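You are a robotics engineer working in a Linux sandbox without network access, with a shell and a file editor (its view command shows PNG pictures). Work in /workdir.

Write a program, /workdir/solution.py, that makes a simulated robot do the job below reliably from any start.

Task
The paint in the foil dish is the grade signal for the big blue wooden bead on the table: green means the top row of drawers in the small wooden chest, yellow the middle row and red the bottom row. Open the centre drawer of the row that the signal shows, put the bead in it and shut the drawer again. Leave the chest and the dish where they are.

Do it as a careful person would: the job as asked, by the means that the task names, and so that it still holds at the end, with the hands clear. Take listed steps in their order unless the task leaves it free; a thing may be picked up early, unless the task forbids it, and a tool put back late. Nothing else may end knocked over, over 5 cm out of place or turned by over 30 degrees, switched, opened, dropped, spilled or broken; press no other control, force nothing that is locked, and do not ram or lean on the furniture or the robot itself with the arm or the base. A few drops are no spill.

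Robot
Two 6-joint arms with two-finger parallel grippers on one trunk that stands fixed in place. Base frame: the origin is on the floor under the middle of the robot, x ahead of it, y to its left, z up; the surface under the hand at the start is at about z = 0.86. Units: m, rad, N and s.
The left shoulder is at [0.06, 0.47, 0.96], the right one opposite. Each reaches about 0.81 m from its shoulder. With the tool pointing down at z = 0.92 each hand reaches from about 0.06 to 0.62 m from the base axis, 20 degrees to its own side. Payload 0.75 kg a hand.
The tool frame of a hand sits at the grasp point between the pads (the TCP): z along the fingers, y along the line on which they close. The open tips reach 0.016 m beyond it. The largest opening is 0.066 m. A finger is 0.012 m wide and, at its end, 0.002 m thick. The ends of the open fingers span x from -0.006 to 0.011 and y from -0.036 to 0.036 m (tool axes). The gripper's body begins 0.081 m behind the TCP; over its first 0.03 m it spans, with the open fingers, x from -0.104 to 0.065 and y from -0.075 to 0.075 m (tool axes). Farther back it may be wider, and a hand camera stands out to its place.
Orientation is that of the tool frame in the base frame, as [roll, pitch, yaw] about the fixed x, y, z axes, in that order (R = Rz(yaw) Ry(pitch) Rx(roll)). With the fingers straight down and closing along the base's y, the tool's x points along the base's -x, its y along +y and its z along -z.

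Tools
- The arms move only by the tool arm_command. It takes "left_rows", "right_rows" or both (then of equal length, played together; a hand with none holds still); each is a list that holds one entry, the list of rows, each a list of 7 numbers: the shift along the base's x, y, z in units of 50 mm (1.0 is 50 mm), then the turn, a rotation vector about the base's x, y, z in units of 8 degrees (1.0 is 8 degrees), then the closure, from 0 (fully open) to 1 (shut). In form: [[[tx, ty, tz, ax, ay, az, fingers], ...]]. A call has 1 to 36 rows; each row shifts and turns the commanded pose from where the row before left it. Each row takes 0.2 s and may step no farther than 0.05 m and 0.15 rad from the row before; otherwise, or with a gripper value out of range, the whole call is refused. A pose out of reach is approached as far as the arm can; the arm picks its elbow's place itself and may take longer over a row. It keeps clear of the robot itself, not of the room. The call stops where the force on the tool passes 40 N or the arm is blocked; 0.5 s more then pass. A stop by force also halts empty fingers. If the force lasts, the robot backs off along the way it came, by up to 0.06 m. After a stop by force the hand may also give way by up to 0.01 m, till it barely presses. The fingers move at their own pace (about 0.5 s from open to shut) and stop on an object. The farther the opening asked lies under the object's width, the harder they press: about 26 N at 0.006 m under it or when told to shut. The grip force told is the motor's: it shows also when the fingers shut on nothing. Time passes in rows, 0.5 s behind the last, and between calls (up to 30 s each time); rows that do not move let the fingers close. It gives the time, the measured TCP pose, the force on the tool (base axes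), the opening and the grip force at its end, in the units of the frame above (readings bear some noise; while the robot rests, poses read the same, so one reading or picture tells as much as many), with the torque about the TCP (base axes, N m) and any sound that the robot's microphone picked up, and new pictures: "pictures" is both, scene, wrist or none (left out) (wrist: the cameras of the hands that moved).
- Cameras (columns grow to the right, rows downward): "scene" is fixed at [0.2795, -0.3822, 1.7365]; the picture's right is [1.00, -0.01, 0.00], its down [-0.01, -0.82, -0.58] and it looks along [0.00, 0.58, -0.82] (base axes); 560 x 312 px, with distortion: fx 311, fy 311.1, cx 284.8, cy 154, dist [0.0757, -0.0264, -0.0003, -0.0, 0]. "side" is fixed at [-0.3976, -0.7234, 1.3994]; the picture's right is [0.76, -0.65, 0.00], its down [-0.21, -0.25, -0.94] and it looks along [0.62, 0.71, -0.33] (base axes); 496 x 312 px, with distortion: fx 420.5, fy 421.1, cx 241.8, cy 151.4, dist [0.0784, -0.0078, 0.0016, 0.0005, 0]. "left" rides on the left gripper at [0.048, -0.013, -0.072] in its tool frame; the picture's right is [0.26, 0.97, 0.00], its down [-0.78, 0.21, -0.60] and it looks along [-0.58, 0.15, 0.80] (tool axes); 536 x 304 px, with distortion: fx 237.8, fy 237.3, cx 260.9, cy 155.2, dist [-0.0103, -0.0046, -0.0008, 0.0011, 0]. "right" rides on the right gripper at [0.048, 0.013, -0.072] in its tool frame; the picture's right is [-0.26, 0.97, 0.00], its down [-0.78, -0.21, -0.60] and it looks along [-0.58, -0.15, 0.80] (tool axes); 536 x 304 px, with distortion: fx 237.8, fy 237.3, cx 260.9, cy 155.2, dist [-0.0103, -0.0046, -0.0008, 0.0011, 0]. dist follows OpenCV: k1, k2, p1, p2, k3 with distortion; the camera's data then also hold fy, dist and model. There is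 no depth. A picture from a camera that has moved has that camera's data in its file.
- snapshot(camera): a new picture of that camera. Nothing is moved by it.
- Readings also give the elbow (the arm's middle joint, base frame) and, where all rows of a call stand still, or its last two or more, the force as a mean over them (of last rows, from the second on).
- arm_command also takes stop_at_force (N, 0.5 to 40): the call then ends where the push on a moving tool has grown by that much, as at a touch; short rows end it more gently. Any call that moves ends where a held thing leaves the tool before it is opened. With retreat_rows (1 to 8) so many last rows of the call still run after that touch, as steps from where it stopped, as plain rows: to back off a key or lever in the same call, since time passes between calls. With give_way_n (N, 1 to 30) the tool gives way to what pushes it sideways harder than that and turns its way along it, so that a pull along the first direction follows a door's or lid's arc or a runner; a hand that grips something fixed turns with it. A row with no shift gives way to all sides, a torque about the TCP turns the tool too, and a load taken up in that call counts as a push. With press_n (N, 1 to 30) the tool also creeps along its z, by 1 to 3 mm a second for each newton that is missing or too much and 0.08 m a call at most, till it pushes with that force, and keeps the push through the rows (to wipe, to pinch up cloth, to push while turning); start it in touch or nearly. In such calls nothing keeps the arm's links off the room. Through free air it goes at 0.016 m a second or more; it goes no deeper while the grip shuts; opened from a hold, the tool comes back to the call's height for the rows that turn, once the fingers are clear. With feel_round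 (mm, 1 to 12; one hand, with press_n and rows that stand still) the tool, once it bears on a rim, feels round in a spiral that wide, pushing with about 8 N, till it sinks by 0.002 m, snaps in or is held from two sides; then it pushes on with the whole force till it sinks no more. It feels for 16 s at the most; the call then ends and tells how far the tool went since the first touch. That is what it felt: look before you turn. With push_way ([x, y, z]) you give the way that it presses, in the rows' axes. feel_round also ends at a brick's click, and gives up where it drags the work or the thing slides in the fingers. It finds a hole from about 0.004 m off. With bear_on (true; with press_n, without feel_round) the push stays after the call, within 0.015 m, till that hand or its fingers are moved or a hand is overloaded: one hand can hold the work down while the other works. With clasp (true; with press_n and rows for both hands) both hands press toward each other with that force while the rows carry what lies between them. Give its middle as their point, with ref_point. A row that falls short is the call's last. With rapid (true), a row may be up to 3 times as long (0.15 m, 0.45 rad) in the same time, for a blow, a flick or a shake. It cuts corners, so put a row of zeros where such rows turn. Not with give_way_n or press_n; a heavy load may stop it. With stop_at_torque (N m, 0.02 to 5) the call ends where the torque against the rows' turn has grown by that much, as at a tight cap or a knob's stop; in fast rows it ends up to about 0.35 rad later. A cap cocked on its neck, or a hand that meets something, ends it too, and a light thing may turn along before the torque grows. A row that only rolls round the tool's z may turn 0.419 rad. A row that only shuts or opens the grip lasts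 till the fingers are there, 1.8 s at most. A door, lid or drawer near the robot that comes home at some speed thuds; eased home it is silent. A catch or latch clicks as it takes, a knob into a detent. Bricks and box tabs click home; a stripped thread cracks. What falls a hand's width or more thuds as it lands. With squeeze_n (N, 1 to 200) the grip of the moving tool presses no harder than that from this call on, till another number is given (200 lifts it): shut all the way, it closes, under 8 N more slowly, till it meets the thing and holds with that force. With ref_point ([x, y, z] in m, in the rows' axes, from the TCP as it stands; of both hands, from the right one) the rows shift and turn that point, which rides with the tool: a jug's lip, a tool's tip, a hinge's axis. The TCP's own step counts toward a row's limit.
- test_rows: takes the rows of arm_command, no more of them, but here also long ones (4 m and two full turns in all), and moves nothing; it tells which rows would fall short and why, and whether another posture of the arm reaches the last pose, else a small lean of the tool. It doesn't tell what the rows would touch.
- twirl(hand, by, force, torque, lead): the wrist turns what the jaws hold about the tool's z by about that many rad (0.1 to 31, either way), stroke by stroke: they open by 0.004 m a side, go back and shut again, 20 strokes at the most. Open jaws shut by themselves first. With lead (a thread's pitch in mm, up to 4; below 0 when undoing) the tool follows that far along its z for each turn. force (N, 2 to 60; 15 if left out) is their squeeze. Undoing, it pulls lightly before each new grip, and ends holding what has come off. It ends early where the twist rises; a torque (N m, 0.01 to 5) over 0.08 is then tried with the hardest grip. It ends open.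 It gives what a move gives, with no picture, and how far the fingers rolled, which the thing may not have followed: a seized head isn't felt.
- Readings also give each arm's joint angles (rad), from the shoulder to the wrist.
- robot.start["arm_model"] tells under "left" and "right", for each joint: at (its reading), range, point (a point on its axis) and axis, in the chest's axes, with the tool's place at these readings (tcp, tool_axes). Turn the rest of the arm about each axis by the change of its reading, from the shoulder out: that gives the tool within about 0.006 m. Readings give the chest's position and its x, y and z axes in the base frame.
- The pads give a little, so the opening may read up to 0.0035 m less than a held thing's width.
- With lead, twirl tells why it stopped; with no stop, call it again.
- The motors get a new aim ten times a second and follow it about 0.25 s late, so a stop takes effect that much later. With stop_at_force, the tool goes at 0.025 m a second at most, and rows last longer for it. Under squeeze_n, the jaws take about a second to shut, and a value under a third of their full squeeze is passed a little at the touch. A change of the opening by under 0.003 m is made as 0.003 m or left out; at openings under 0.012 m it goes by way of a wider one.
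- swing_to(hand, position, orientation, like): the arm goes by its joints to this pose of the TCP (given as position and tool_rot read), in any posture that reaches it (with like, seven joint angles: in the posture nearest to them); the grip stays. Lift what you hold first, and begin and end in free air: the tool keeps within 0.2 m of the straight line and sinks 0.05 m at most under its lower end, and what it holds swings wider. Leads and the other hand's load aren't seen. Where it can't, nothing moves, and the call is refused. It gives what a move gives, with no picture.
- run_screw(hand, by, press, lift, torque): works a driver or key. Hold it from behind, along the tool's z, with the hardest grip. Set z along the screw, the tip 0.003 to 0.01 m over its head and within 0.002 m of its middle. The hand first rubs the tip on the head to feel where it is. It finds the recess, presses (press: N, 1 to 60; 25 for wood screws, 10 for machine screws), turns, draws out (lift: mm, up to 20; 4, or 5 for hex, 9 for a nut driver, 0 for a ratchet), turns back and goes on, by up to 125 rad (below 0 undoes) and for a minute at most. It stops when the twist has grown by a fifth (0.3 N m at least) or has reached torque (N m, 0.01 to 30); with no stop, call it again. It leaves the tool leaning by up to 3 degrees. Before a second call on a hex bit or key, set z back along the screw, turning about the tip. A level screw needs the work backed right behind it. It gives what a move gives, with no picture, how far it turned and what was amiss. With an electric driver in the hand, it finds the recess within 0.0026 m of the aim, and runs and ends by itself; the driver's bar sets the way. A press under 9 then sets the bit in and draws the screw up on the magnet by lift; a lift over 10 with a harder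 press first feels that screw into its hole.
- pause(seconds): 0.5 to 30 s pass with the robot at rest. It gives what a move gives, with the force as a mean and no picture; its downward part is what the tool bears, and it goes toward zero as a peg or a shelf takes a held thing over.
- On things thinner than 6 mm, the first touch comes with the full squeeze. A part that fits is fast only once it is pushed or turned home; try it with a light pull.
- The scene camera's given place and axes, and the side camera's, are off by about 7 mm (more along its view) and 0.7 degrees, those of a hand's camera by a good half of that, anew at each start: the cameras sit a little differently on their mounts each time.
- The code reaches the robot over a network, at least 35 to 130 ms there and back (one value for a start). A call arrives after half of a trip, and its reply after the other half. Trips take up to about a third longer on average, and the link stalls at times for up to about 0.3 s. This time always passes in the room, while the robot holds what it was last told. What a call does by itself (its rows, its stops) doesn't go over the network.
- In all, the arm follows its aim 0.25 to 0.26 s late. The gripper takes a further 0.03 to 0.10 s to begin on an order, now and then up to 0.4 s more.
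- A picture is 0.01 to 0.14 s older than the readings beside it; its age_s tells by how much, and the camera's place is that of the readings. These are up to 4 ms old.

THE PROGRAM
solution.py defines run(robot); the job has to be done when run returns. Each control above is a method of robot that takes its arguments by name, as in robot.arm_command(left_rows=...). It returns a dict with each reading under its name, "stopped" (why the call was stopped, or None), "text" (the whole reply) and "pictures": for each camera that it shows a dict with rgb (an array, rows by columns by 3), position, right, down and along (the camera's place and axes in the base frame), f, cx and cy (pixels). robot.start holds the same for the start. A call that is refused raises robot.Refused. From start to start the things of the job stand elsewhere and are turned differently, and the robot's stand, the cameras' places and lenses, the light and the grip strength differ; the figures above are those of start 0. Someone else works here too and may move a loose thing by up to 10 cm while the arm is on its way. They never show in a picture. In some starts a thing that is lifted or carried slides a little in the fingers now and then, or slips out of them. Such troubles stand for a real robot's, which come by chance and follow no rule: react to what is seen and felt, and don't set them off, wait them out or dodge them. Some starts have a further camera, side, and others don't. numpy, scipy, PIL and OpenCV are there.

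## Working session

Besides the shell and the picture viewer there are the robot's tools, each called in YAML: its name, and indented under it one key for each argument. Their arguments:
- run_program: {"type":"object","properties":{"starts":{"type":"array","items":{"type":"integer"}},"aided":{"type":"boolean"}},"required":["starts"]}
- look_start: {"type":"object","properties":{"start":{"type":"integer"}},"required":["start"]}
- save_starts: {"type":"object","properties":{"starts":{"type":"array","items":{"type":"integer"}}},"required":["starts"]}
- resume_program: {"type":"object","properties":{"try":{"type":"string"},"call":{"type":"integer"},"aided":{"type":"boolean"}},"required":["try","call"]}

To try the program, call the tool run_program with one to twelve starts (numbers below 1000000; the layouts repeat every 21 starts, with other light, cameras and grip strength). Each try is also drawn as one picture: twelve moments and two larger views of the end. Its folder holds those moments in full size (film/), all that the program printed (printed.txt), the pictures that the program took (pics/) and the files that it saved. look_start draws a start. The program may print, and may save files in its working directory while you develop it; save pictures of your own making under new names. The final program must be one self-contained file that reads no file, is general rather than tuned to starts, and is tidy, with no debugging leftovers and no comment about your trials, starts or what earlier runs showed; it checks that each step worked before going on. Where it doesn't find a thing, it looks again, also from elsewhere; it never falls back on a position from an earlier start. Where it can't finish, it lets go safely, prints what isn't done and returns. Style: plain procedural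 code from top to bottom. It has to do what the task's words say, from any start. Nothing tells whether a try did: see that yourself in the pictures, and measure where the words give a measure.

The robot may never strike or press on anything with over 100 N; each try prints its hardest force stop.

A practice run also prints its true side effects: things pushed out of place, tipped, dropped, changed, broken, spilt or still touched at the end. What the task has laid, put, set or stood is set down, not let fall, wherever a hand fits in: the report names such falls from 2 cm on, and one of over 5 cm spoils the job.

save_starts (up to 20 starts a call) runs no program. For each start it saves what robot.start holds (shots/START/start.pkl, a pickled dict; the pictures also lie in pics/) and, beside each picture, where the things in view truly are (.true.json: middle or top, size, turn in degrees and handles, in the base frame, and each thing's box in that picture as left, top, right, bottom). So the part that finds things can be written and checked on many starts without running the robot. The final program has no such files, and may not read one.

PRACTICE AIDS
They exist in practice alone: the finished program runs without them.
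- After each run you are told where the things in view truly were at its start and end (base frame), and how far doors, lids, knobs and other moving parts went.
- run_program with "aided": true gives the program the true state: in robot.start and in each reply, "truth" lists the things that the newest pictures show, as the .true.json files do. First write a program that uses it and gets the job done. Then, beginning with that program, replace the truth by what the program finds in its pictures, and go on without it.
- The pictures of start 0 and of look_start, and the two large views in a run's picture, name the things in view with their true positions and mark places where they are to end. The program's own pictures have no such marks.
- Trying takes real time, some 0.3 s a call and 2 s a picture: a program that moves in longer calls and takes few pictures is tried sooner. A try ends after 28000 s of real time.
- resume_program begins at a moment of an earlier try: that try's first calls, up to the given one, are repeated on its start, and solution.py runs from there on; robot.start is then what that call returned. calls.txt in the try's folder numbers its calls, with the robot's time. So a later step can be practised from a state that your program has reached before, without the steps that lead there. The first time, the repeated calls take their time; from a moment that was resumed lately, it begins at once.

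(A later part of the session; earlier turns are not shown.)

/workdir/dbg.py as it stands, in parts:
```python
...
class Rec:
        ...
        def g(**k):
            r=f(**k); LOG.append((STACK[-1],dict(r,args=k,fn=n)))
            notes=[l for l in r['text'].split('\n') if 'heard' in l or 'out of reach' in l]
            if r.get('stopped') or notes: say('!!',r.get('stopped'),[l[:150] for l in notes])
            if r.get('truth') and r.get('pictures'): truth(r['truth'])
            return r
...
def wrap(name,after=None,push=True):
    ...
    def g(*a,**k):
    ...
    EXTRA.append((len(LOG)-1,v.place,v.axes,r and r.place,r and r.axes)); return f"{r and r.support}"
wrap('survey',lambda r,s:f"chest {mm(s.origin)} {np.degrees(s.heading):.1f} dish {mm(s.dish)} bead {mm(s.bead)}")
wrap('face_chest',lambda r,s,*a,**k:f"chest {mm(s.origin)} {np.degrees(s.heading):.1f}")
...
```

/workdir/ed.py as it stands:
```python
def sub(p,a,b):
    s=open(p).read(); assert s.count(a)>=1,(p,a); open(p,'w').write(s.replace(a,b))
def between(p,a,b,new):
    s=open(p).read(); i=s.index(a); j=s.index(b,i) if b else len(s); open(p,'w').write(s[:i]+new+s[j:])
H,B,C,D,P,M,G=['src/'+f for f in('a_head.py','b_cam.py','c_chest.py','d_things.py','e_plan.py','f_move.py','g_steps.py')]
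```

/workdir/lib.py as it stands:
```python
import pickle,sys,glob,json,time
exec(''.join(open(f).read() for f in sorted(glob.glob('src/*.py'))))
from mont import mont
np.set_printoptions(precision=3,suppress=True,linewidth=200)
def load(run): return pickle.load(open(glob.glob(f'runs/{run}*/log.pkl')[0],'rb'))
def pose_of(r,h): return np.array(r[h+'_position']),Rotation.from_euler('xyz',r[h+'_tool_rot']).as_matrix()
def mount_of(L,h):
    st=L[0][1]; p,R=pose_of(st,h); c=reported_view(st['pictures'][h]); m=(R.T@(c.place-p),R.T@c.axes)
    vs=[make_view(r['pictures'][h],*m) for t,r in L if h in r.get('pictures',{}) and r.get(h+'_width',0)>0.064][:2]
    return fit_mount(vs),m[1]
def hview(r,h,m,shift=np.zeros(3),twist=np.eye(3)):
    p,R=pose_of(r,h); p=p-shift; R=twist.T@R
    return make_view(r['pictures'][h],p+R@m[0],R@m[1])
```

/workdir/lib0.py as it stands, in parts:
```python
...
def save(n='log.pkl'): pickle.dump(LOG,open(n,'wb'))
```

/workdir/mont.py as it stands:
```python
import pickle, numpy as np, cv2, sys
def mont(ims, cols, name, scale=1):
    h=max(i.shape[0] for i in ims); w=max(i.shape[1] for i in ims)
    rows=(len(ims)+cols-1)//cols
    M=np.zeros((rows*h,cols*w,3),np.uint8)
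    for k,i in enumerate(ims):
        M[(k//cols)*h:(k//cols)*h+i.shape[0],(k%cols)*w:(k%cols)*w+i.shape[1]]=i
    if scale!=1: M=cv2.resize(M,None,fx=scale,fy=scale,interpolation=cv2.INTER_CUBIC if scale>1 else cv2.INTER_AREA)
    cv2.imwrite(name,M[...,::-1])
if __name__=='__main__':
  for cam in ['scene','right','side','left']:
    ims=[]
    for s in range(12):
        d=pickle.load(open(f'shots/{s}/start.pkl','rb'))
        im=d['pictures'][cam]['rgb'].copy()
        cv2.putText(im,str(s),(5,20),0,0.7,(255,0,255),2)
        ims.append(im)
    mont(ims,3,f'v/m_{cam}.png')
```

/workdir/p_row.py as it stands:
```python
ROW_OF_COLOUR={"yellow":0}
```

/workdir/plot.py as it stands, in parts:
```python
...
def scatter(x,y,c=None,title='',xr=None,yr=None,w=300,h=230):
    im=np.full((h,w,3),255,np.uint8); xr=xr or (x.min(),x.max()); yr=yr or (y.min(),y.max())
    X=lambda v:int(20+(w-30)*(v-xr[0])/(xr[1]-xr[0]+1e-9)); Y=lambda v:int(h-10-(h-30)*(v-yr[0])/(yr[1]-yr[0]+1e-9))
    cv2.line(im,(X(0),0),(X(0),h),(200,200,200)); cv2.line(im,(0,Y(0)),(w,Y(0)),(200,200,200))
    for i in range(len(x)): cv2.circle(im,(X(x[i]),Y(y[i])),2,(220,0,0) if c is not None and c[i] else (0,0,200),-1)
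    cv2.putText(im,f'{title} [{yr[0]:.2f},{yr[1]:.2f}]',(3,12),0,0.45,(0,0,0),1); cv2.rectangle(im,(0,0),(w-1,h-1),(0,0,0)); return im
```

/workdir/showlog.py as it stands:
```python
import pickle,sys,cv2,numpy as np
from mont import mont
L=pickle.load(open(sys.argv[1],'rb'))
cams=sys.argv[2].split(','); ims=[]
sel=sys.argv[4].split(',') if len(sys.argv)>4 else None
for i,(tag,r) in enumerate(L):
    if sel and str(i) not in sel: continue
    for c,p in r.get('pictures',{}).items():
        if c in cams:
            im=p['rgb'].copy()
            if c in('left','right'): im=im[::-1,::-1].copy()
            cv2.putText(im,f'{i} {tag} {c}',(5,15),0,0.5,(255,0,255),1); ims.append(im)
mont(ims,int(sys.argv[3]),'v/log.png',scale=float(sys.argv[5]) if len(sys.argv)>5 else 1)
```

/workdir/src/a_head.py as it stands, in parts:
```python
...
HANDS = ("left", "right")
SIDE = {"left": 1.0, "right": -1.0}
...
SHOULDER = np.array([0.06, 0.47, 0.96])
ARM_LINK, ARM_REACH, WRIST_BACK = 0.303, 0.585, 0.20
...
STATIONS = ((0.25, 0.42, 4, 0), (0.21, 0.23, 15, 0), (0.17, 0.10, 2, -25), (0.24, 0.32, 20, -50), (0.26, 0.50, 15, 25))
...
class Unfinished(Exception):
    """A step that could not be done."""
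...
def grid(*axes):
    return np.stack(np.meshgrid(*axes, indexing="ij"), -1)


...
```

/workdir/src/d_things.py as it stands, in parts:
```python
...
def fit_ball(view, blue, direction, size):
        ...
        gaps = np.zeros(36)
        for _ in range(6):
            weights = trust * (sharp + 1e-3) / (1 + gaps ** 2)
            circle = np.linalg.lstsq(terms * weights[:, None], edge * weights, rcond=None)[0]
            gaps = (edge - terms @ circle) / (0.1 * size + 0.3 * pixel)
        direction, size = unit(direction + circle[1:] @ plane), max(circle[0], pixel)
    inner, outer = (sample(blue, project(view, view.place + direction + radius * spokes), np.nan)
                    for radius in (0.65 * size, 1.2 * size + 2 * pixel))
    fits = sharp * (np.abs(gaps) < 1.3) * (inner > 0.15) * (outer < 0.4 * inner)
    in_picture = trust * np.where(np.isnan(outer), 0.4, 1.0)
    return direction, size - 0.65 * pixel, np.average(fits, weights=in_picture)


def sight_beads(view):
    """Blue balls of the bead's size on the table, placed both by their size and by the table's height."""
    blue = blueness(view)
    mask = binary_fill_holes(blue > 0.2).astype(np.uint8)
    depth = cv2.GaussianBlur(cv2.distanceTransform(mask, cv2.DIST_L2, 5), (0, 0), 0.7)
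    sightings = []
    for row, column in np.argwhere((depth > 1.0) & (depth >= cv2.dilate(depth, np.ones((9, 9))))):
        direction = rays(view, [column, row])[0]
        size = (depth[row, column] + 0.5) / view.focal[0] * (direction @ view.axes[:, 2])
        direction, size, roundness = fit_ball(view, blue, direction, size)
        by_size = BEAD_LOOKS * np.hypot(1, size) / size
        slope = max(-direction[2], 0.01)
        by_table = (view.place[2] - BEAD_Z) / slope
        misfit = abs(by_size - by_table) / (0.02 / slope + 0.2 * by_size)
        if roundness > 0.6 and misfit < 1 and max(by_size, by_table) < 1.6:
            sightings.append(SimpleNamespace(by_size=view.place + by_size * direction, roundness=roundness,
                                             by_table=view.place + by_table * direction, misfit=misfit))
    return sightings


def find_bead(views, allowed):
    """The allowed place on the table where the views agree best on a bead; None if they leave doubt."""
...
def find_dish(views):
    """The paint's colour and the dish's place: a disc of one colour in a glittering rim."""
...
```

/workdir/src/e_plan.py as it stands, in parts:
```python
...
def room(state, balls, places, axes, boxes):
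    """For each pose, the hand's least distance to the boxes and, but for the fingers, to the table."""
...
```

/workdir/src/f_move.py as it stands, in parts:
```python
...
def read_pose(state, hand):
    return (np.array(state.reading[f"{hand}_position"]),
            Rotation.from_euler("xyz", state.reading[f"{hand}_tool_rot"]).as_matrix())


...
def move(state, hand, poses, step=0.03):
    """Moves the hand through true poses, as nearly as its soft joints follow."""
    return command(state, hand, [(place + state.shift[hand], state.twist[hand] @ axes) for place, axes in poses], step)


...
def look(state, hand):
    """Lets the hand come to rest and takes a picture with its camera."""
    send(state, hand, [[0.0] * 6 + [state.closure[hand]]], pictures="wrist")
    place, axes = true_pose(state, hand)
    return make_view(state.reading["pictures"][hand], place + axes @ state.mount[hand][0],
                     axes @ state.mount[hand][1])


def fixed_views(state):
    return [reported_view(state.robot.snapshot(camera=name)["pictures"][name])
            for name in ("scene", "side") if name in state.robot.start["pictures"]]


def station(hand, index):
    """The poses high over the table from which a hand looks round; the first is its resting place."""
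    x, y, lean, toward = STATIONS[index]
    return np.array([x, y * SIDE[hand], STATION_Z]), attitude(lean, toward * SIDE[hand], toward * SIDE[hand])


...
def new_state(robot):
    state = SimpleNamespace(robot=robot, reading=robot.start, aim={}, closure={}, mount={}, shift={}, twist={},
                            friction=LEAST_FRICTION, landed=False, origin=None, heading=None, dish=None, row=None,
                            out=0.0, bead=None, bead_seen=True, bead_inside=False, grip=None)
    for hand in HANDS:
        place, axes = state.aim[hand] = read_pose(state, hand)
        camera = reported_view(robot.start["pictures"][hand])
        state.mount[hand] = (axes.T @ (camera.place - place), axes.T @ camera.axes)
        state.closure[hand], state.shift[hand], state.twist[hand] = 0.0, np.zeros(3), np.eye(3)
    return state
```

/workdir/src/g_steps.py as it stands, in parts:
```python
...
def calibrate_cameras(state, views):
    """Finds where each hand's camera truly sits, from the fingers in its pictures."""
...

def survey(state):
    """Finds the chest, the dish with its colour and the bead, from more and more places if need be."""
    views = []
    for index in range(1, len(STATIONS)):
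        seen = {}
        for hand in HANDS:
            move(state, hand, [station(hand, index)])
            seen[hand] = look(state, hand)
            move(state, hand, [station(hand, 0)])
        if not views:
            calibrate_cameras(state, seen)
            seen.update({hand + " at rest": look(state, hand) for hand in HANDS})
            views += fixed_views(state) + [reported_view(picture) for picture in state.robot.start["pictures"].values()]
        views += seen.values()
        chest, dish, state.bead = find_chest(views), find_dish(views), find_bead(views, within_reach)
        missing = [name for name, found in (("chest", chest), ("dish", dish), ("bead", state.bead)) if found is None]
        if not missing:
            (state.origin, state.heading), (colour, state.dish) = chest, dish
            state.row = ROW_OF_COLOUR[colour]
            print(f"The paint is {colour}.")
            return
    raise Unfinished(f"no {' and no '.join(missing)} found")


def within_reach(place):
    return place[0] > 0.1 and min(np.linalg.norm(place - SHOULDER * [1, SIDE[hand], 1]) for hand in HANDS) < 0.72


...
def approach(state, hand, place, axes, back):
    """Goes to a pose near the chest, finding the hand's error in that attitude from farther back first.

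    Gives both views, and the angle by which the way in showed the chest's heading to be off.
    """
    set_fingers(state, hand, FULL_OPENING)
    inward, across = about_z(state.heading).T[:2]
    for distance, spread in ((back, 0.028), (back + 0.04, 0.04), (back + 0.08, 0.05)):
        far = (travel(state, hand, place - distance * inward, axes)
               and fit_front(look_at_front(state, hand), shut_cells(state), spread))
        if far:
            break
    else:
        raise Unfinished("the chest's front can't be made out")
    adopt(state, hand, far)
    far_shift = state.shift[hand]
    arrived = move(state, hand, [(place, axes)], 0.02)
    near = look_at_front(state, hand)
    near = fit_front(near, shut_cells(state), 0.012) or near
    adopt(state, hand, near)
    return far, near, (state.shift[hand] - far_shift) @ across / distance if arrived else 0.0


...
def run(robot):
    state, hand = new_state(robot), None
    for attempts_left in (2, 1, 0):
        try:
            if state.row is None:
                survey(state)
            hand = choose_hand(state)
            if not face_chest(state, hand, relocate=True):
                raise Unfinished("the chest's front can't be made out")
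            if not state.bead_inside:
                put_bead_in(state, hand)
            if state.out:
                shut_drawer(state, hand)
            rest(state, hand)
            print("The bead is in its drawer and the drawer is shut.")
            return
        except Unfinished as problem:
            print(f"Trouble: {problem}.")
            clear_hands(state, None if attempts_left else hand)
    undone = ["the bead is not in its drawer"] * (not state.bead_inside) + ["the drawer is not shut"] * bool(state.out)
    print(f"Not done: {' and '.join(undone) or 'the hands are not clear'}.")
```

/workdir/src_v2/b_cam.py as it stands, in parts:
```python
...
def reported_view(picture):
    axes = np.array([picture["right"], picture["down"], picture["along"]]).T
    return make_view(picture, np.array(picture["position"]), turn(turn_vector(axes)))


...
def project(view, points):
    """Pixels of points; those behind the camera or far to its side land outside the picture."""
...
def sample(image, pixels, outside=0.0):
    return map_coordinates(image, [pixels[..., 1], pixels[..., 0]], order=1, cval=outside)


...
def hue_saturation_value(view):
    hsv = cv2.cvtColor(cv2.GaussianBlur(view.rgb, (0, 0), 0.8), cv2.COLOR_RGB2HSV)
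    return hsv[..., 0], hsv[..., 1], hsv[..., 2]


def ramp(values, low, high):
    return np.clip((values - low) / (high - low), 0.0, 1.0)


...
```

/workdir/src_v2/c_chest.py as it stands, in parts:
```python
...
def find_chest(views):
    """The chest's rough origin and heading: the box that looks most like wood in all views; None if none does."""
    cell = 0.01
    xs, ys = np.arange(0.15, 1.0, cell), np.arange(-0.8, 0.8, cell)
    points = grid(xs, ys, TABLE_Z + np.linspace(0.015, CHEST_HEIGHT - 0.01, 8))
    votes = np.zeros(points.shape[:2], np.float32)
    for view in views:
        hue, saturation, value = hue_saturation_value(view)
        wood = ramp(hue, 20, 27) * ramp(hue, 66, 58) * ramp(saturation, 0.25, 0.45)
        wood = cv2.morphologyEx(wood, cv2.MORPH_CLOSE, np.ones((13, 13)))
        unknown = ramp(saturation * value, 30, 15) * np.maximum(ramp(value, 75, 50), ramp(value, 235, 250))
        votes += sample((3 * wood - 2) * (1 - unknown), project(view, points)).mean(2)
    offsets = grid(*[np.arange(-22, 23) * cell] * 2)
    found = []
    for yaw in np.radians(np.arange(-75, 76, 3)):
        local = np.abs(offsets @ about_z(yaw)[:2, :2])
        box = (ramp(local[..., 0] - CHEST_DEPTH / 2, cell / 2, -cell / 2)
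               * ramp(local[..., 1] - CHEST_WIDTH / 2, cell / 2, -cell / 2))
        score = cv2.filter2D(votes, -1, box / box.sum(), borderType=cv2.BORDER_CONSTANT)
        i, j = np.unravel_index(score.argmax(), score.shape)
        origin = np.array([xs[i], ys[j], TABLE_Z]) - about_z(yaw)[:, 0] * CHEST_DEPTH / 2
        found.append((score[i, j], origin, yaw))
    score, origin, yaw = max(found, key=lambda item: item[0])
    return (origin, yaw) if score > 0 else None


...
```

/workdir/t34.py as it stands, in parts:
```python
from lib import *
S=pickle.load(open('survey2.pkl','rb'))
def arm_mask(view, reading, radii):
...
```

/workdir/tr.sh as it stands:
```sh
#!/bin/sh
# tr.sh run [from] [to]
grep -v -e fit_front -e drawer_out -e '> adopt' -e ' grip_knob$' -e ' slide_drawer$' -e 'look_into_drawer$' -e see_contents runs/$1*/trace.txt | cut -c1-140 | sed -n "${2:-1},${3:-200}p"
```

```bash
cd /workdir; cp -r src src_v3; python - <<'E'
from ed import *
sub(C,'''    votes = np.zeros(points.shape[:2], np.float32)
    for view in views:
        hue, saturation, value = hue_saturation_value(view)
        wood = ramp(hue, 20, 27) * ramp(hue, 66, 58) * ramp(saturation, 0.25, 0.45)
        wood = cv2.morphologyEx(wood, cv2.MORPH_CLOSE, np.ones((13, 13)))
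        unknown = ramp(saturation * value, 30, 15) * np.maximum(ramp(value, 75, 50), ramp(value, 235, 250))
        votes += sample((3 * wood - 2) * (1 - unknown), project(view, points)).mean(2)
''','''    ayes, noes = np.zeros((2, *points.shape[:3]), np.float32)
    for view in views:
        hue, saturation, value = hue_saturation_value(view)
        wood = ramp(hue, 20, 27) * ramp(hue, 66, 58) * ramp(saturation, 0.25, 0.45)
        wood = cv2.morphologyEx(wood, cv2.MORPH_CLOSE, np.ones((13, 13)))
        clear = 1 - ramp(saturation * value, 30, 15) * np.maximum(ramp(value, 75, 50), ramp(value, 235, 250))
        pixels = project(view, points)
        ayes += sample(wood * clear, pixels)
        noes += sample((1 - wood) * clear * (1 - view.arms), pixels)
    votes = ((ayes - 3 * noes) / (ayes + noes + 1)).mean(2)
''')
sub(M,'''def fixed_views(state):''','''def mark_arms(state, view):
    """Gives a view that was just taken a mask of where the robot's own arms may hide the room."""
    view.arms = np.zeros(view.rgb.shape[:2], np.float32)
    for hand in HANDS:
        place, axes = read_pose(state, hand)
        joints = [SHOULDER * [1, SIDE[hand], 1], state.reading[f"{hand}_elbow"],
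                  place - WRIST_BACK * axes[:, 2], place - 0.08 * axes[:, 2]]
        for start, end, radius in zip(joints, joints[1:], (0.05, 0.06, 0.09)):
            for ball in np.linspace(start, end, 12):
                depth = (ball - view.place) @ view.axes[:, 2]
                if depth > 0.15:
                    middle = project(view, ball).astype(int).tolist()
                    cv2.circle(view.arms, middle, int(view.focal[0] * radius / depth), 1, -1)
    return view


def fixed_views(state):''')
sub(M,'''                            out=0.0, bead=None, bead_seen=True, bead_inside=False, grip=None)
''','''                            located=False, out=0.0, bead=None, bead_seen=True, bead_inside=False, grip=None)
''')
sub(M,'''np.zeros(3), np.eye(3)
    return state''','''np.zeros(3), np.eye(3)
    state.views = [mark_arms(state, reported_view(picture)) for picture in robot.start["pictures"].values()]
    return state''')
between(G,'def survey(state)','def within_reach','''def survey(state, first):
    """Finds the chest, the dish with its colour and the bead, from the first station and more if need be."""
    for index in range(first, len(STATIONS)):
        seen = {}
        for hand in HANDS:
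            move(state, hand, [station(hand, index)])
            seen[hand] = mark_arms(state, look(state, hand))
            move(state, hand, [station(hand, 0)])
        if index == 1:
            calibrate_cameras(state, seen)
            at_rest = [look(state, hand) for hand in HANDS] + fixed_views(state)
            state.views += [mark_arms(state, view) for view in at_rest]
        state.views += seen.values()
        chest, dish, bead = find_chest(state.views), find_dish(state.views), find_bead(state.views, within_reach)
        missing = [name for name, found in (("chest", chest), ("dish", dish), ("bead", bead)) if found is None]
        if not missing:
            (state.origin, state.heading), (colour, state.dish), state.bead = chest, dish, bead
            state.row = ROW_OF_COLOUR[colour]
            print(f"The paint is {colour}.")
            return
    raise Unfinished(f"no {' and no '.join(missing)} found")


''')
sub(G,'''    for attempts_left in (2, 1, 0):
        try:
            if state.row is None:
                survey(state)
''','''    for attempt in (1, 2, 3):
        try:
            if not state.located:
                survey(state, attempt)
''')
sub(G,'''be made out")
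            if not state.bead_inside:''','''be made out")
            state.located = True
            if not state.bead_inside:''')
sub(G,"None if attempts_left else hand","hand if attempt == 3 else None")
sub('dbg.py',"wrap('survey',lambda r,s:","wrap('survey',lambda r,s,*a:")
E
cat p_row.py; cat t18.py; ./tr.sh 018_start35 40 62; python t18.py 018_start35:left:49
```

```text
ROW_OF_COLOUR={"yellow":0}
from lib import *
ims=[]
for run,h,idx in [a.split(':') for a in sys.argv[1:]]:
    L=load(run); m=mount_of(L,h)
    for i in map(int,idx.split(',')):
        r=L[i][1]; v=make_view(r['pictures'][h],*m); vv=hview(r,h,m)
        S=sight_beads(vv)
        if not S: print(run,i,'none'); continue
        s=max(S,key=lambda s:s.roundness+5*s.by_size[2])
        p,R=pose_of(r,h); c=project(vv,s.by_size); d=s.by_size-vv.place; n=np.linalg.norm(d); d/=n
        a=unit(np.cross(d,[0,0,1.])); b=np.cross(d,a); t=np.linspace(0,2*np.pi,37)
        ring=project(vv,s.by_size+BEAD_LOOKS*(np.outer(np.cos(t),a)+np.outer(np.sin(t),b)))
        k=4; x0,y0=(c-40).astype(int)
        im=cv2.copyMakeBorder(r['pictures'][h]['rgb'],50,50,50,50,0)[y0+50:y0+130,x0+50:x0+130]
        im=cv2.resize((255*(im/255.)**0.7).astype(np.uint8),None,fx=k,fy=k,interpolation=cv2.INTER_CUBIC)
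        for q in ring: cv2.circle(im,tuple(((q-[x0,y0]+0.5)*k).astype(int).tolist()),1,(255,255,0),-1)
        im=im[::-1,::-1].copy(); cv2.putText(im,f'{run[4:]} {i} d={n*1000:.0f} r={s.roundness:.2f}',(5,15),0,0.5,(255,0,255),1); ims.append(im)
        print(run,i,'tcp',(p*1000).round(1),'bead',(s.by_size*1000).round(1),'tool',((s.by_size-p)@R*1000).round(1),round(s.roundness,2))
mont(ims,5,'v/t18.png')
103        TRUE big bead [503.  58. 879.] 60.0 0
103        TRUE small wooden chest [541.  39. 959.] -180.0 0
103     -> settle_repeats 235 51
103   -> face_chest chest [470.3  39.8 860. ] -0.2
018_start35 49 tcp [ 273.8 -139.4  911.4] bead [ 279.8 -149.5  868.6] tool [ 6.   1.2 43.9] 0.72
```

```bash
cd /workdir; cat tr.sh; sed -n 1,200p runs/018_start35/trace.txt | awk '$1>=40 && $1<=66'; python t18.py 018_start35:left:45,47,49,52,55 ; python showlog.py runs/018_start35/log.pkl left 2 45,46,47,48,49,50,51,52
```

```text
#!/bin/sh
# tr.sh run [from] [to]
grep -v -e fit_front -e drawer_out -e '> adopt' -e ' grip_knob$' -e ' slide_drawer$' -e 'look_into_drawer$' -e see_contents runs/$1*/trace.txt | cut -c1-140 | sed -n "${2:-1},${3:-200}p"
 41      TRUE big bead [ 278. -150.  868.] -180.0 0
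 41   -> sight_bead False [ 337.5 -158.2  868. ] shiftz 4.6 in tool [ 2.   1.7 44. ]
 44   -> sight_bead True [ 278.  -150.3  868. ] shiftz 2.8 in tool [-10.3 -51.3  89.4]
 44 -> pick_bead False w 0.0454 left at [-120.8 -199.9    8. ] lean 36 toward -50 yaw -50 score 21.0
 44 pick_bead
 46   -> sight_bead True [ 281.  -152.1  868. ] shiftz -0.9 in tool [-1.1  4.8 98.1]
 49   -> sight_bead False [ 281.  -152.1  868. ] shiftz -0.9 in tool [ 4.1  0.3 46.4]
 52   -> sight_bead True [ 278.7 -149.3  868. ] shiftz 1.8 in tool [-53.    2.5 112.2]
 52 -> pick_bead False w 0.0454 left at [-192.  -190.4    8. ] lean 24 toward -70 yaw -70 score 24.3
 52 pick_bead
 54   -> sight_bead True [ 281. -152.  868.] shiftz 0.0 in tool [-3.9 -0.7 96.9]
 57   -> sight_bead True [ 281.6 -150.2  868. ] shiftz -0.4 in tool [ 4.3  1.4 46.5]
 60   -> sight_bead True [ 281.7 -149.2  868. ] shiftz -0.8 in tool [ 5.7  1.4 19.1]
 63   -> sight_bead True [ 281.6 -149.   868. ] shiftz -0.9 in tool [ 3.3 -0.5  9.6]
 65 -> pick_bead True w 0.0187 left at [-191.4 -189.4    8. ] lean 24 toward -60 yaw -60 score 24.5
 65 set_downTraceback (most recent call last):
  File "/workdir/t18.py", line 6, in <module>
    r=L[i][1]; v=make_view(r['pictures'][h],*m); vv=hview(r,h,m)
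                           ~~~~~~~~~~~~~^^^
KeyError: 'left'
```

```bash
cd /workdir; python t18.py 018_start35:left:46,49,52,54,57,60,63; python - <<'E'
from PIL import Image
a=Image.open('v/t18.png'); b=Image.open('v/log.png'); c=Image.new('RGB',(max(a.width,b.width),a.height+b.height)); c.paste(a,(0,0)); c.paste(b,(0,a.height)); c.save('v/both.png')
E
```

```text
018_start35 46 tcp [ 261.5 -116.3  956.5] bead [ 281.8 -151.   867. ] tool [-1.1  5.  98. ] 0.75
018_start35 49 tcp [ 273.8 -139.4  911.4] bead [ 279.8 -149.5  868.6] tool [ 6.   1.2 43.9] 0.72
018_start35 52 tcp [244.7 -65.6 954.7] bead [ 280.4 -148.8  868.4] tool [-53.5   2.6 113. ] 0.75
018_start35 54 tcp [ 259.1 -115.9  955.5] bead [ 540.1 -286.1  901.6] tool [-243.6  153.8  166.8] 0.88
018_start35 57 tcp [ 270.9 -139.5  912. ] bead [ 780.5 -452.2  844. ] tool [-456.5  278.1  276.4] 0.94
018_start35 60 tcp [ 276.8 -149.1  887.1] bead [ 889.5 -523.3  836.1] tool [-559.7  336.2  302.7] 0.94
018_start35 63 tcp [ 279.  -149.2  877.2] bead [ 811.5 -472.4  851.6] tool [-490.9  294.2  247.2] 0.9
```

View /workdir/v/both.png

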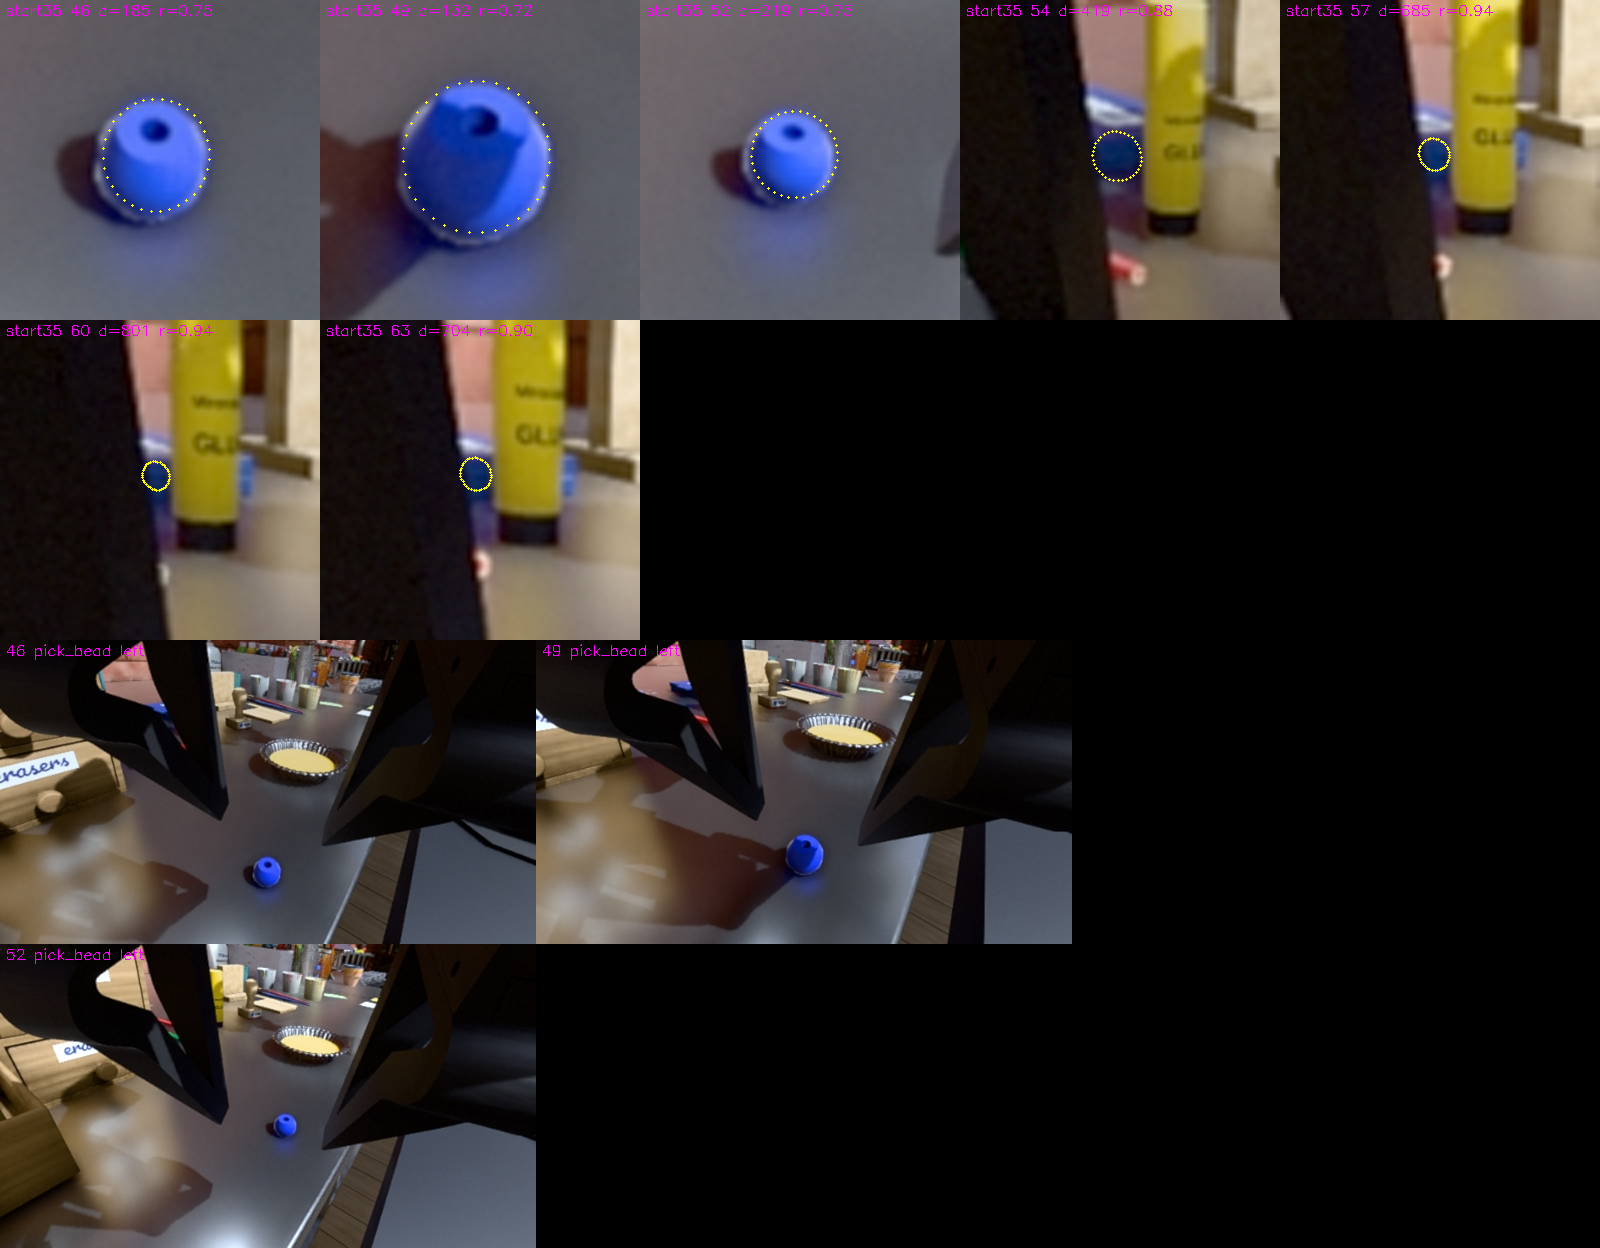

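```bash
cd /workdir; cat > t35.py <<'E'
from lib import *
import os,re
src=open('src/d_things.py').read().replace('roundness > 0.6 and','roundness > 0.2 and'); exec(src)
T=[];F=[]
for d in sorted(glob.glob('runs/*')):
    if not os.path.exists(d+'/log.pkl') or d<'runs/009': continue
    L=pickle.load(open(d+'/log.pkl','rb')); M={}
    for i,(t,r) in enumerate(L):
        if t!='pick_bead' or not r.get('pictures') or not r.get('truth'): continue
        h=list(r['pictures'])[0]
        if h not in M: M[h]=mount_of(L,h)
        tr=r['truth']; tr=tr.get('things',[]) if isinstance(tr,dict) else tr
        b=[np.array(x['centre']) for x in tr if x['name']=='big bead']
        if not b: continue
        v=hview(r,h,M[h]); S=sight_beads(v); got=0
        for s in S:
            e=np.linalg.norm(s.by_size-b[0])
            if e<0.035: got=max(got,s.roundness)
            elif e<0.2: F.append((d[5:],i,round(s.roundness,2),(s.by_size-b[0]).round(3),round(s.misfit,2)))
        T.append((round(got,2),d[5:],i,round(np.linalg.norm(b[0]-v.place),3)))
T.sort(); print(len(T)); print(*T[:25],sep='\n'); print(*sorted(F,key=lambda f:-f[2])[:20],sep='\n')
E
python t35.py
```

```text
375
(0, '012_start23', 69, np.float64(0.21))
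(0, '013_start25', 46, np.float64(0.073))
(0, '013_start25', 127, np.float64(0.177))
(0, '013_start25', 169, np.float64(0.653))
(np.float64(0.6), '018_start35', 41, np.float64(0.103))
(np.float64(0.72), '018_start35', 49, np.float64(0.132))
(np.float64(0.72), '018_start35', 57, np.float64(0.133))
(np.float64(0.75), '018_start35', 46, np.float64(0.183))
(np.float64(0.75), '018_start35', 52, np.float64(0.22))
(np.float64(0.78), '009_start11', 44, np.float64(0.13))
(np.float64(0.78), '012_start22', 93, np.float64(0.092))
(np.float64(0.78), '012_start23', 86, np.float64(0.093))
(np.float64(0.78), '012_start23', 90, np.float64(0.09))
(np.float64(0.78), '012_start23', 91, np.float64(0.09))
(np.float64(0.78), '012_start23', 92, np.float64(0.09))
(np.float64(0.78), '012_start24', 82, np.float64(0.118))
(np.float64(0.78), '012_start24', 85, np.float64(0.109))
(np.float64(0.78), '012_start24', 103, np.float64(0.152))
(np.float64(0.78), '014_start25', 64, np.float64(0.104))
(np.float64(0.78), '014_start25', 66, np.float64(0.101))
(np.float64(0.78), '018_start35', 54, np.float64(0.183))
(np.float64(0.78), '018_start35', 60, np.float64(0.108))
(np.float64(0.78), '018_start35', 63, np.float64(0.1))
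(np.float64(0.8), '012_start24', 24, np.float64(0.121))
(np.float64(0.8), '016_start26', 84, np.float64(0.096))
('009_start11', 49, np.float64(0.7), array([ 0.137, -0.087,  0.013]), np.float64(0.48))
('012_start24', 85, np.float64(0.64), array([ 0.15 , -0.09 ,  0.022]), np.float64(0.68))
('010_start15', 56, np.float64(0.63), array([ 0.159, -0.102,  0.01 ]), np.float64(0.39))
('012_start23', 69, np.float64(0.62), array([ 0.192, -0.035,  0.017]), np.float64(0.45))
('012_start24', 82, np.float64(0.62), array([ 0.154, -0.091,  0.022]), np.float64(0.62))
('009_start10', 44, np.float64(0.61), array([ 0.024, -0.02 , -0.039]), np.float64(0.96))
('009_start11', 52, np.float64(0.6), array([ 0.137, -0.088,  0.014]), np.float64(0.53))
('010_start15', 53, np.float64(0.6), array([ 0.138, -0.086,  0.015]), np.float64(0.57))
('011_start19', 51, np.float64(0.6), array([ 0.128, -0.065,  0.009]), np.float64(0.33))
('011_start19', 53, np.float64(0.6), array([ 0.146, -0.079,  0.004]), np.float64(0.14))
('012_start24', 103, np.float64(0.59), array([-0.023, -0.014,  0.028]), np.float64(0.8))
('009_start8', 52, np.float64(0.58), array([ 0.019, -0.01 , -0.028]), np.float64(0.76))
('012_start23', 92, np.float64(0.58), array([ 0.003, -0.009, -0.041]), np.float64(0.97))
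('016_start29', 47, np.float64(0.57), array([ 0.143, -0.079,  0.014]), np.float64(0.48))
('016_start29', 50, np.float64(0.57), array([ 0.17 , -0.1  ,  0.007]), np.float64(0.24))
('012_start23', 91, np.float64(0.56), array([ 0.003, -0.008, -0.039]), np.float64(0.95))
('013_start27', 49, np.float64(0.56), array([ 0.156, -0.106,  0.012]), np.float64(0.46))
('012_start23', 90, np.float64(0.55), array([ 0.003, -0.008, -0.038]), np.float64(0.93))
('012_start23', 86, np.float64(0.53), array([ 0.003, -0.011, -0.041]), np.float64(0.97))
('012_start22', 82, np.float64(0.52), array([ 0.078, -0.175,  0.027]), np.float64(0.87))
```

```bash
cd /workdir; cat > t36.py <<'E'
from lib import *
import os,re
base=open('src/d_things.py').read().replace('roundness > 0.6 and','roundness > 0.2 and')
variants={'now':base,'low7':base.replace('(outer < 0.4 * inner)','(outer < np.where(np.sin(angles) < -0.6, 0.7, 0.4) * inner)'),
 'all55':base.replace('(outer < 0.4 * inner)','(outer < 0.55 * inner)')}
PICK=[]
for d in sorted(glob.glob('runs/*')):
    if not os.path.exists(d+'/log.pkl') or d<'runs/009': continue
    L=pickle.load(open(d+'/log.pkl','rb')); M={}
    for i,(t,r) in enumerate(L):
        if t!='pick_bead' or not r.get('pictures') or not r.get('truth'): continue
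        h=list(r['pictures'])[0]
        if h not in M: M[h]=mount_of(L,h)
        tr=r['truth']; tr=tr.get('things',[]) if isinstance(tr,dict) else tr
        b=[np.array(x['centre']) for x in tr if x['name']=='big bead']
        if not b: continue
        v=hview(r,h,M[h]); v.rgb=v.rgb.astype(np.uint8); PICK.append((d[5:],i,v,b[0]))
del L
S=pickle.load(open('survey2.pkl','rb'))
def fl(v): return SimpleNamespace(**{**vars(v),'rgb':v.rgb.astype(np.float32)})
for name,src in variants.items():
    exec(src); T=[];F=[]
    for d,i,v,b in PICK:
        got=0
        for s in sight_beads(fl(v)):
            e=np.linalg.norm(s.by_size-b)
            if e<0.035: got=max(got,s.roundness)
            elif e<0.2: F.append(s.roundness)
        T.append(got)
    print(name,'pick true',np.sort(T)[:22].round(2),'false',np.sort(F)[::-1][:10].round(2))
    TV=[];FV=[];FS=[]
    for n,V in S.items():
        if not n.startswith('start'): continue
        G=[(k,s.by_table,ramp(s.roundness,0.78,0.92)*ramp(s.misfit,1.0,0.6)*(1.0 if np.linalg.norm(s.by_table-v.place)<0.6 else 0.6)) for k,v in V.items() for s in sight_beads(fl(v)) if within_reach(s.by_table)]
        tv=fv=0
        for _,p,_ in G:
            near=[g for g in G if np.linalg.norm(g[1]-p)<0.05]
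            vote=sum(max(w for k,_,w in near if k==kk) for kk in {g[0] for g in near})
            if np.linalg.norm(p[:2]-[0.34,-0.16])<0.06: tv=max(tv,vote)
            elif np.linalg.norm(p[:2]-[0.34,-0.16])>0.11: fv=max(fv,vote)
        TV.append(tv);FV.append(fv)
    print(' survey true',np.sort(TV)[:10].round(2),'false',np.sort(FV)[::-1][:10].round(2))
E
python t36.py
```

```text
now pick true [0.   0.   0.   0.   0.6  0.72 0.72 0.75 0.75 0.78 0.78 0.78 0.78 0.78 0.78 0.78 0.78 0.78 0.78 0.78 0.78 0.78] false [0.7  0.64 0.63 0.62 0.62 0.61 0.6  0.6  0.6  0.6 ]
 survey true [3.21 4.02 4.12 4.2  4.24 4.27 4.35 4.4  4.51 4.54] false [0.53 0.28 0.12 0.   0.   0.   0.   0.   0.   0.  ]
low7 pick true [0.   0.   0.   0.   0.6  0.78 0.8  0.81 0.81 0.81 0.82 0.83 0.83 0.83 0.83 0.83 0.83 0.83 0.84 0.85 0.85 0.85] false [0.7  0.64 0.63 0.62 0.62 0.61 0.6  0.6  0.6  0.6 ]
 survey true [3.21 4.02 4.12 4.2  4.24 4.27 4.35 4.4  4.51 4.54] false [0.53 0.28 0.12 0.   0.   0.   0.   0.   0.   0.  ]
all55 pick true [0.   0.   0.   0.   0.6  0.74 0.78 0.78 0.78 0.8  0.8  0.8  0.81 0.81 0.81 0.81 0.82 0.83 0.83 0.83 0.83 0.83] false [0.7  0.66 0.65 0.64 0.63 0.62 0.6  0.6  0.6  0.6 ]
 survey true [3.21 4.02 4.12 4.2  4.24 4.27 4.35 4.4  4.51 4.54] false [0.53 0.28 0.12 0.   0.   0.   0.   0.   0.   0.  ]
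```

```bash
cd /workdir; python - <<'E'
from ed import *
sub(D,'''    fits = sharp * (np.abs(gaps) < 1.3) * (inner > 0.15) * (outer < 0.4 * inner)
''','''    apart = outer < np.where(np.sin(angles) < -0.6, 0.7, 0.4) * inner
    fits = sharp * (np.abs(gaps) < 1.3) * (inner > 0.15) * apart
''')
E
grep -h '!!' runs/0{09,1}*/trace.txt | cut -c1-220 | head -40; cat > t37.py <<'E'
from lib import *
import os
R=[]
for d in sorted(glob.glob('runs/*')):
    if not os.path.exists(d+'/log.pkl') or d<'runs/009': continue
    L=pickle.load(open(d+'/log.pkl','rb'))
    for i,(t,r) in enumerate(L):
        if r.get('fn')!='arm_command': continue
        h='left' if 'left_rows' in r['args'] else 'right'
        F=np.array(r[h+'_contact_force']); R.append((np.linalg.norm(F).round(1),d[5:],i,t,h,F,r[h+'_position'],r['stopped'],len(r['args'][h+'_rows'][0])))
R.sort(key=lambda x:-x[0])
for r in R[:30]: print(*r)
E
python t37.py
```

```text
 86     !! None ['heard: thud']
152     !! None ['heard: thud']
 73   !! None ['heard: thud']
163   !! None ['right hand out of reach, approached as far as the arm can: row 1 (row 1: the arm is stretched; short by 0.005 m and 0.0 rad)']
177   !! None ['heard: thud, thud, thud']
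183   !! None ['right hand out of reach, approached as far as the arm can: row 1 (row 1: joint 5 at its end (1 is at the shoulder); short by 0.004 m and 0.0 rad)']
187   !! None ['right hand out of reach, approached as far as the arm can: row 1 (row 1: joint 5 at its end (1 is at the shoulder); short by 0.018 m and 0.0 rad)']
189   !! None ['right hand out of reach, approached as far as the arm can: row 1 (row 1: joint 5 at its end (1 is at the shoulder); short by 0.019 m and 0.0 rad)']
193   !! None ['right hand out of reach, approached as far as the arm can: row 1 (row 1: joint 5 at its end (1 is at the shoulder); short by 0.017 m and 0.017 rad)']
195   !! None ['right hand out of reach, approached as far as the arm can: row 1 (row 1: joint 5 at its end (1 is at the shoulder); short by 0.016 m and 0.017 rad)']
199       !! None ['right hand out of reach, approached as far as the arm can: row 1 (row 1: joint 5 at its end (1 is at the shoulder); short by 0.019 m and 0.0 rad)']
228   !! None ['right hand out of reach, approached as far as the arm can: row 13 (row 13: joint 5 at its end (1 is at the shoulder); short by 0.01 m and 0.017 rad)']
230   !! None ['right hand out of reach, approached as far as the arm can: row 1 (row 1: joint 5 at its end (1 is at the shoulder); short by 0.019 m and 0.0 rad)']
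234   !! None ['right hand out of reach, approached as far as the arm can: row 1 (row 1: joint 5 at its end (1 is at the shoulder); short by 0.018 m and 0.0 rad)']
236   !! None ['right hand out of reach, approached as far as the arm can: row 1 (row 1: joint 5 at its end (1 is at the shoulder); short by 0.017 m and 0.0 rad)']
240   !! None ['right hand out of reach, approached as far as the arm can: row 1 (row 1: joint 5 at its end (1 is at the shoulder); short by 0.018 m and 0.0 rad)']
242   !! None ['right hand out of reach, approached as far as the arm can: row 1 (row 1: joint 5 at its end (1 is at the shoulder); short by 0.021 m and 0.0 rad)']
246   !! None ['right hand out of reach, approached as far as the arm can: row 1 (row 1: joint 5 at its end (1 is at the shoulder); short by 0.018 m and 0.0 rad)']
 53   !! None ['heard: thud']
 53   !! None ['heard: thud']
 54   !! None ['heard: thud']
 70     !! None ['heard: thud']
 71     !! None ['heard: thud']
 63   !! None ['left hand out of reach, approached as far as the arm can: row 2 (row 2: the arm is stretched; short by 0.004 m and 0.0 rad)']
 69   !! None ['left hand out of reach, approached as far as the arm can: row 1 (row 1: the arm is stretched; short by 0.019 m and 0.0 rad)']
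 71   !! None ['left hand out of reach, approached as far as the arm can: row 1 (row 1: the arm is stretched; short by 0.019 m and 0.0 rad)']
 76   !! None ['left hand out of reach, approached as far as the arm can: row 1 (row 1: the arm is stretched; short by 0.019 m and 0.0 rad)']
 78   !! None ['left hand out of reach, approached as far as the arm can: row 1 (row 1: the arm is stretched; short by 0.011 m and 0.0 rad)']
 79   !! None ['left hand out of reach, approached as far as the arm can: row 1 (row 1: the arm is stretched; short by 0.019 m and 0.0 rad)']
 81   !! None ['left hand out of reach, approached as far as the arm can: row 1 (row 1: the arm is stretched; short by 0.019 m and 0.0 rad)']
 88   !! None ['left hand out of reach, approached as far as the arm can: row 1 (row 1: the arm is stretched; short by 0.019 m and 0.0 rad)']
 90   !! None ['left hand out of reach, approached as far as the arm can: row 1 (row 1: the arm is stretched; short by 0.019 m and 0.0 rad)']
 95   !! None ['left hand out of reach, approached as far as the arm can: row 1 (row 1: the arm is stretched; short by 0.019 m and 0.0 rad)']
 97   !! None ['left hand out of reach, approached as far as the arm can: row 1 (row 1: the arm is stretched; short by 0.011 m and 0.0 rad)']
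 98   !! None ['left hand out of reach, approached as far as the arm can: row 1 (row 1: the arm is stretched; short by 0.019 m and 0.0 rad)']
100   !! None ['left hand out of reach, approached as far as the arm can: row 1 (row 1: the arm is stretched; short by 0.019 m and 0.0 rad)']
107   !! None ['left hand out of reach, approached as far as the arm can: row 1 (row 1: the arm is stretched; short by 0.021 m and 0.0 rad)']
109   !! None ['left hand out of reach, approached as far as the arm can: row 1 (row 1: the arm is stretched; short by 0.018 m and 0.0 rad)']
114   !! None ['left hand out of reach, approached as far as the arm can: row 1 (row 1: the arm is stretched; short by 0.021 m and 0.0 rad)']
116   !! None ['left hand out of reach, approached as far as the arm can: row 1 (row 1: the arm is stretched; short by 0.011 m and 0.0 rad)']
36.8 018_start35 66 set_down left [ 20.6 -29.4   7.9] [0.3839, 0.0537, 0.9816] None 20
36.1 018_start35 57 pick_bead left [-11.9  33.6  -5.4] [0.2709, -0.1395, 0.912] None 1
35.8 018_start35 56 pick_bead left [-11.1  33.5  -6.1] [0.2704, -0.1387, 0.9119] None 1
35.8 018_start35 59 pick_bead left [-11.3  33.7  -3.9] [0.2767, -0.1491, 0.8871] None 1
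35.6 018_start35 77 set_down left [-18.8  26.9 -13.9] [0.3876, 0.0542, 1.0208] None 10
34.8 013_start25 215 slide_drawer right [-15.9 -30.9   0.7] [0.435, 0.0558, 0.9604] None 5
34.7 009_start8 49 pick_bead left [-13.5  31.9  -2.3] [0.3399, -0.1493, 0.8897] None 1
34.7 018_start35 48 pick_bead left [-11.6  32.3  -5.1] [0.2736, -0.1391, 0.9114] None 1
34.6 009_start8 51 pick_bead left [-12.5  32.2  -1.1] [0.3416, -0.1526, 0.8825] None 1
34.5 010_start17 52 pick_bead left [-12.2  32.2  -2.1] [0.3327, -0.1625, 0.8809] None 1
34.0 016_start31 47 pick_bead left [-12.   31.8  -1.8] [0.3324, -0.1551, 0.8844] None 1
33.9 018_start35 49 pick_bead left [-10.8  31.9  -4.1] [0.2738, -0.1394, 0.9114] None 1
33.8 010_start17 49 pick_bead left [-11.7  31.7  -1.5] [0.3284, -0.1593, 0.8876] None 1
33.7 011_start13 51 pick_bead left [-13.2  30.9  -1.9] [0.3339, -0.1592, 0.8878] None 1
33.4 009_start8 48 pick_bead left [-12.7  30.8  -2.1] [0.338, -0.1479, 0.8921] None 3
33.4 011_start13 49 pick_bead left [-12.7  30.9  -1. ] [0.3305, -0.1563, 0.8937] None 1
33.3 009_start8 52 pick_bead left [-13.   30.6  -1. ] [0.3419, -0.1528, 0.8828] None 1
33.2 013_start25 219 face_chest right [ 2.7 31.3 10.8] [0.2265, 0.046, 1.0821] None 1
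33.1 010_start17 48 pick_bead left [-10.8  31.3  -1.1] [0.3257, -0.1571, 0.8892] None 3
33.0 011_start20 52 pick_bead left [-10.8  31.2  -0.5] [0.304, -0.1978, 0.8822] None 1
32.9 009_start8 50 pick_bead left [-13.6  29.9  -2.4] [0.34, -0.1494, 0.8898] None 1
32.9 010_start13 75 pick_bead left [-12.3  30.5  -0.9] [0.3334, -0.1583, 0.8881] None 1
32.7 010_start13 73 pick_bead left [-11.6  30.5  -1.3] [0.3304, -0.1551, 0.8936] None 1
32.7 010_start14 34 look_into_drawer left [-19.4  22.3 -14. ] [0.3955, 0.0413, 1.0563] None 1
32.7 013_start25 167 pick_bead right [16.6 26.5  9.4] [0.4032, 0.0407, 1.0303] None 2
32.6 011_start13 52 pick_bead left [-11.9  30.3  -0.7] [0.3341, -0.1592, 0.8877] None 1
32.5 016_start31 45 pick_bead left [-12.3  30.   -2.1] [0.3306, -0.1519, 0.891] None 1
32.4 011_start13 50 pick_bead left [-12.1  30.   -0.9] [0.3307, -0.1566, 0.8939] None 1
32.3 009_start8 54 pick_bead left [ 12.5 -29.8  -0.8] [0.3185, -0.1221, 0.9428] None 9
32.3 016_start31 44 pick_bead left [-12.4  29.7  -2.1] [0.3291, -0.1492, 0.8932] None 3
```

```bash
cd /workdir; cat > t37.py <<'E'
from lib import *
import os
import matplotlib; matplotlib.use('Agg'); import matplotlib.pyplot as plt
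R=[]
for k,d in enumerate(sorted(glob.glob('runs/*'))):
    if not os.path.exists(d+'/log.pkl') or d<'runs/009': continue
    L=pickle.load(open(d+'/log.pkl','rb')); Q=[]
    for i,(t,r) in enumerate(L):
        if r.get('fn')!='arm_command': continue
        h='left' if 'left_rows' in r['args'] else 'right'
        p,A=pose_of(r,h); w=np.linalg.norm(p-WRIST_BACK*A[:,2]-SHOULDER*[1,SIDE[h],1])
        F=np.array(r[h+'_contact_force']); Q.append((w,np.linalg.norm(F),k,['pick_bead','set_down','slide_drawer','look_into_drawer','grip_knob'].index(t) if t in ['pick_bead','set_down','slide_drawer','look_into_drawer','grip_knob'] else 5))
    Q=np.array(Q); R.append(Q); j=Q[:,1].argmax(); print(d[5:],Q[j].round(3))
R=np.concatenate(R)
fig,ax=plt.subplots(1,2,figsize=(16,7)); ax[0].scatter(R[:,0],R[:,1],c=R[:,3],s=6,cmap='tab10',vmin=0,vmax=10); ax[1].scatter(R[:,0],R[:,1],c=R[:,2],s=6,cmap='nipy_spectral'); ax[0].grid(); plt.tight_layout(); plt.savefig('v/t37.png')
E
python t37.py 2>&1 | tail -40
```

```text
Traceback (most recent call last):
  File "/workdir/t37.py", line 3, in <module>
    import matplotlib; matplotlib.use('Agg'); import matplotlib.pyplot as plt
    ^^^^^^^^^^^^^^^^^
ModuleNotFoundError: No module named 'matplotlib'
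```

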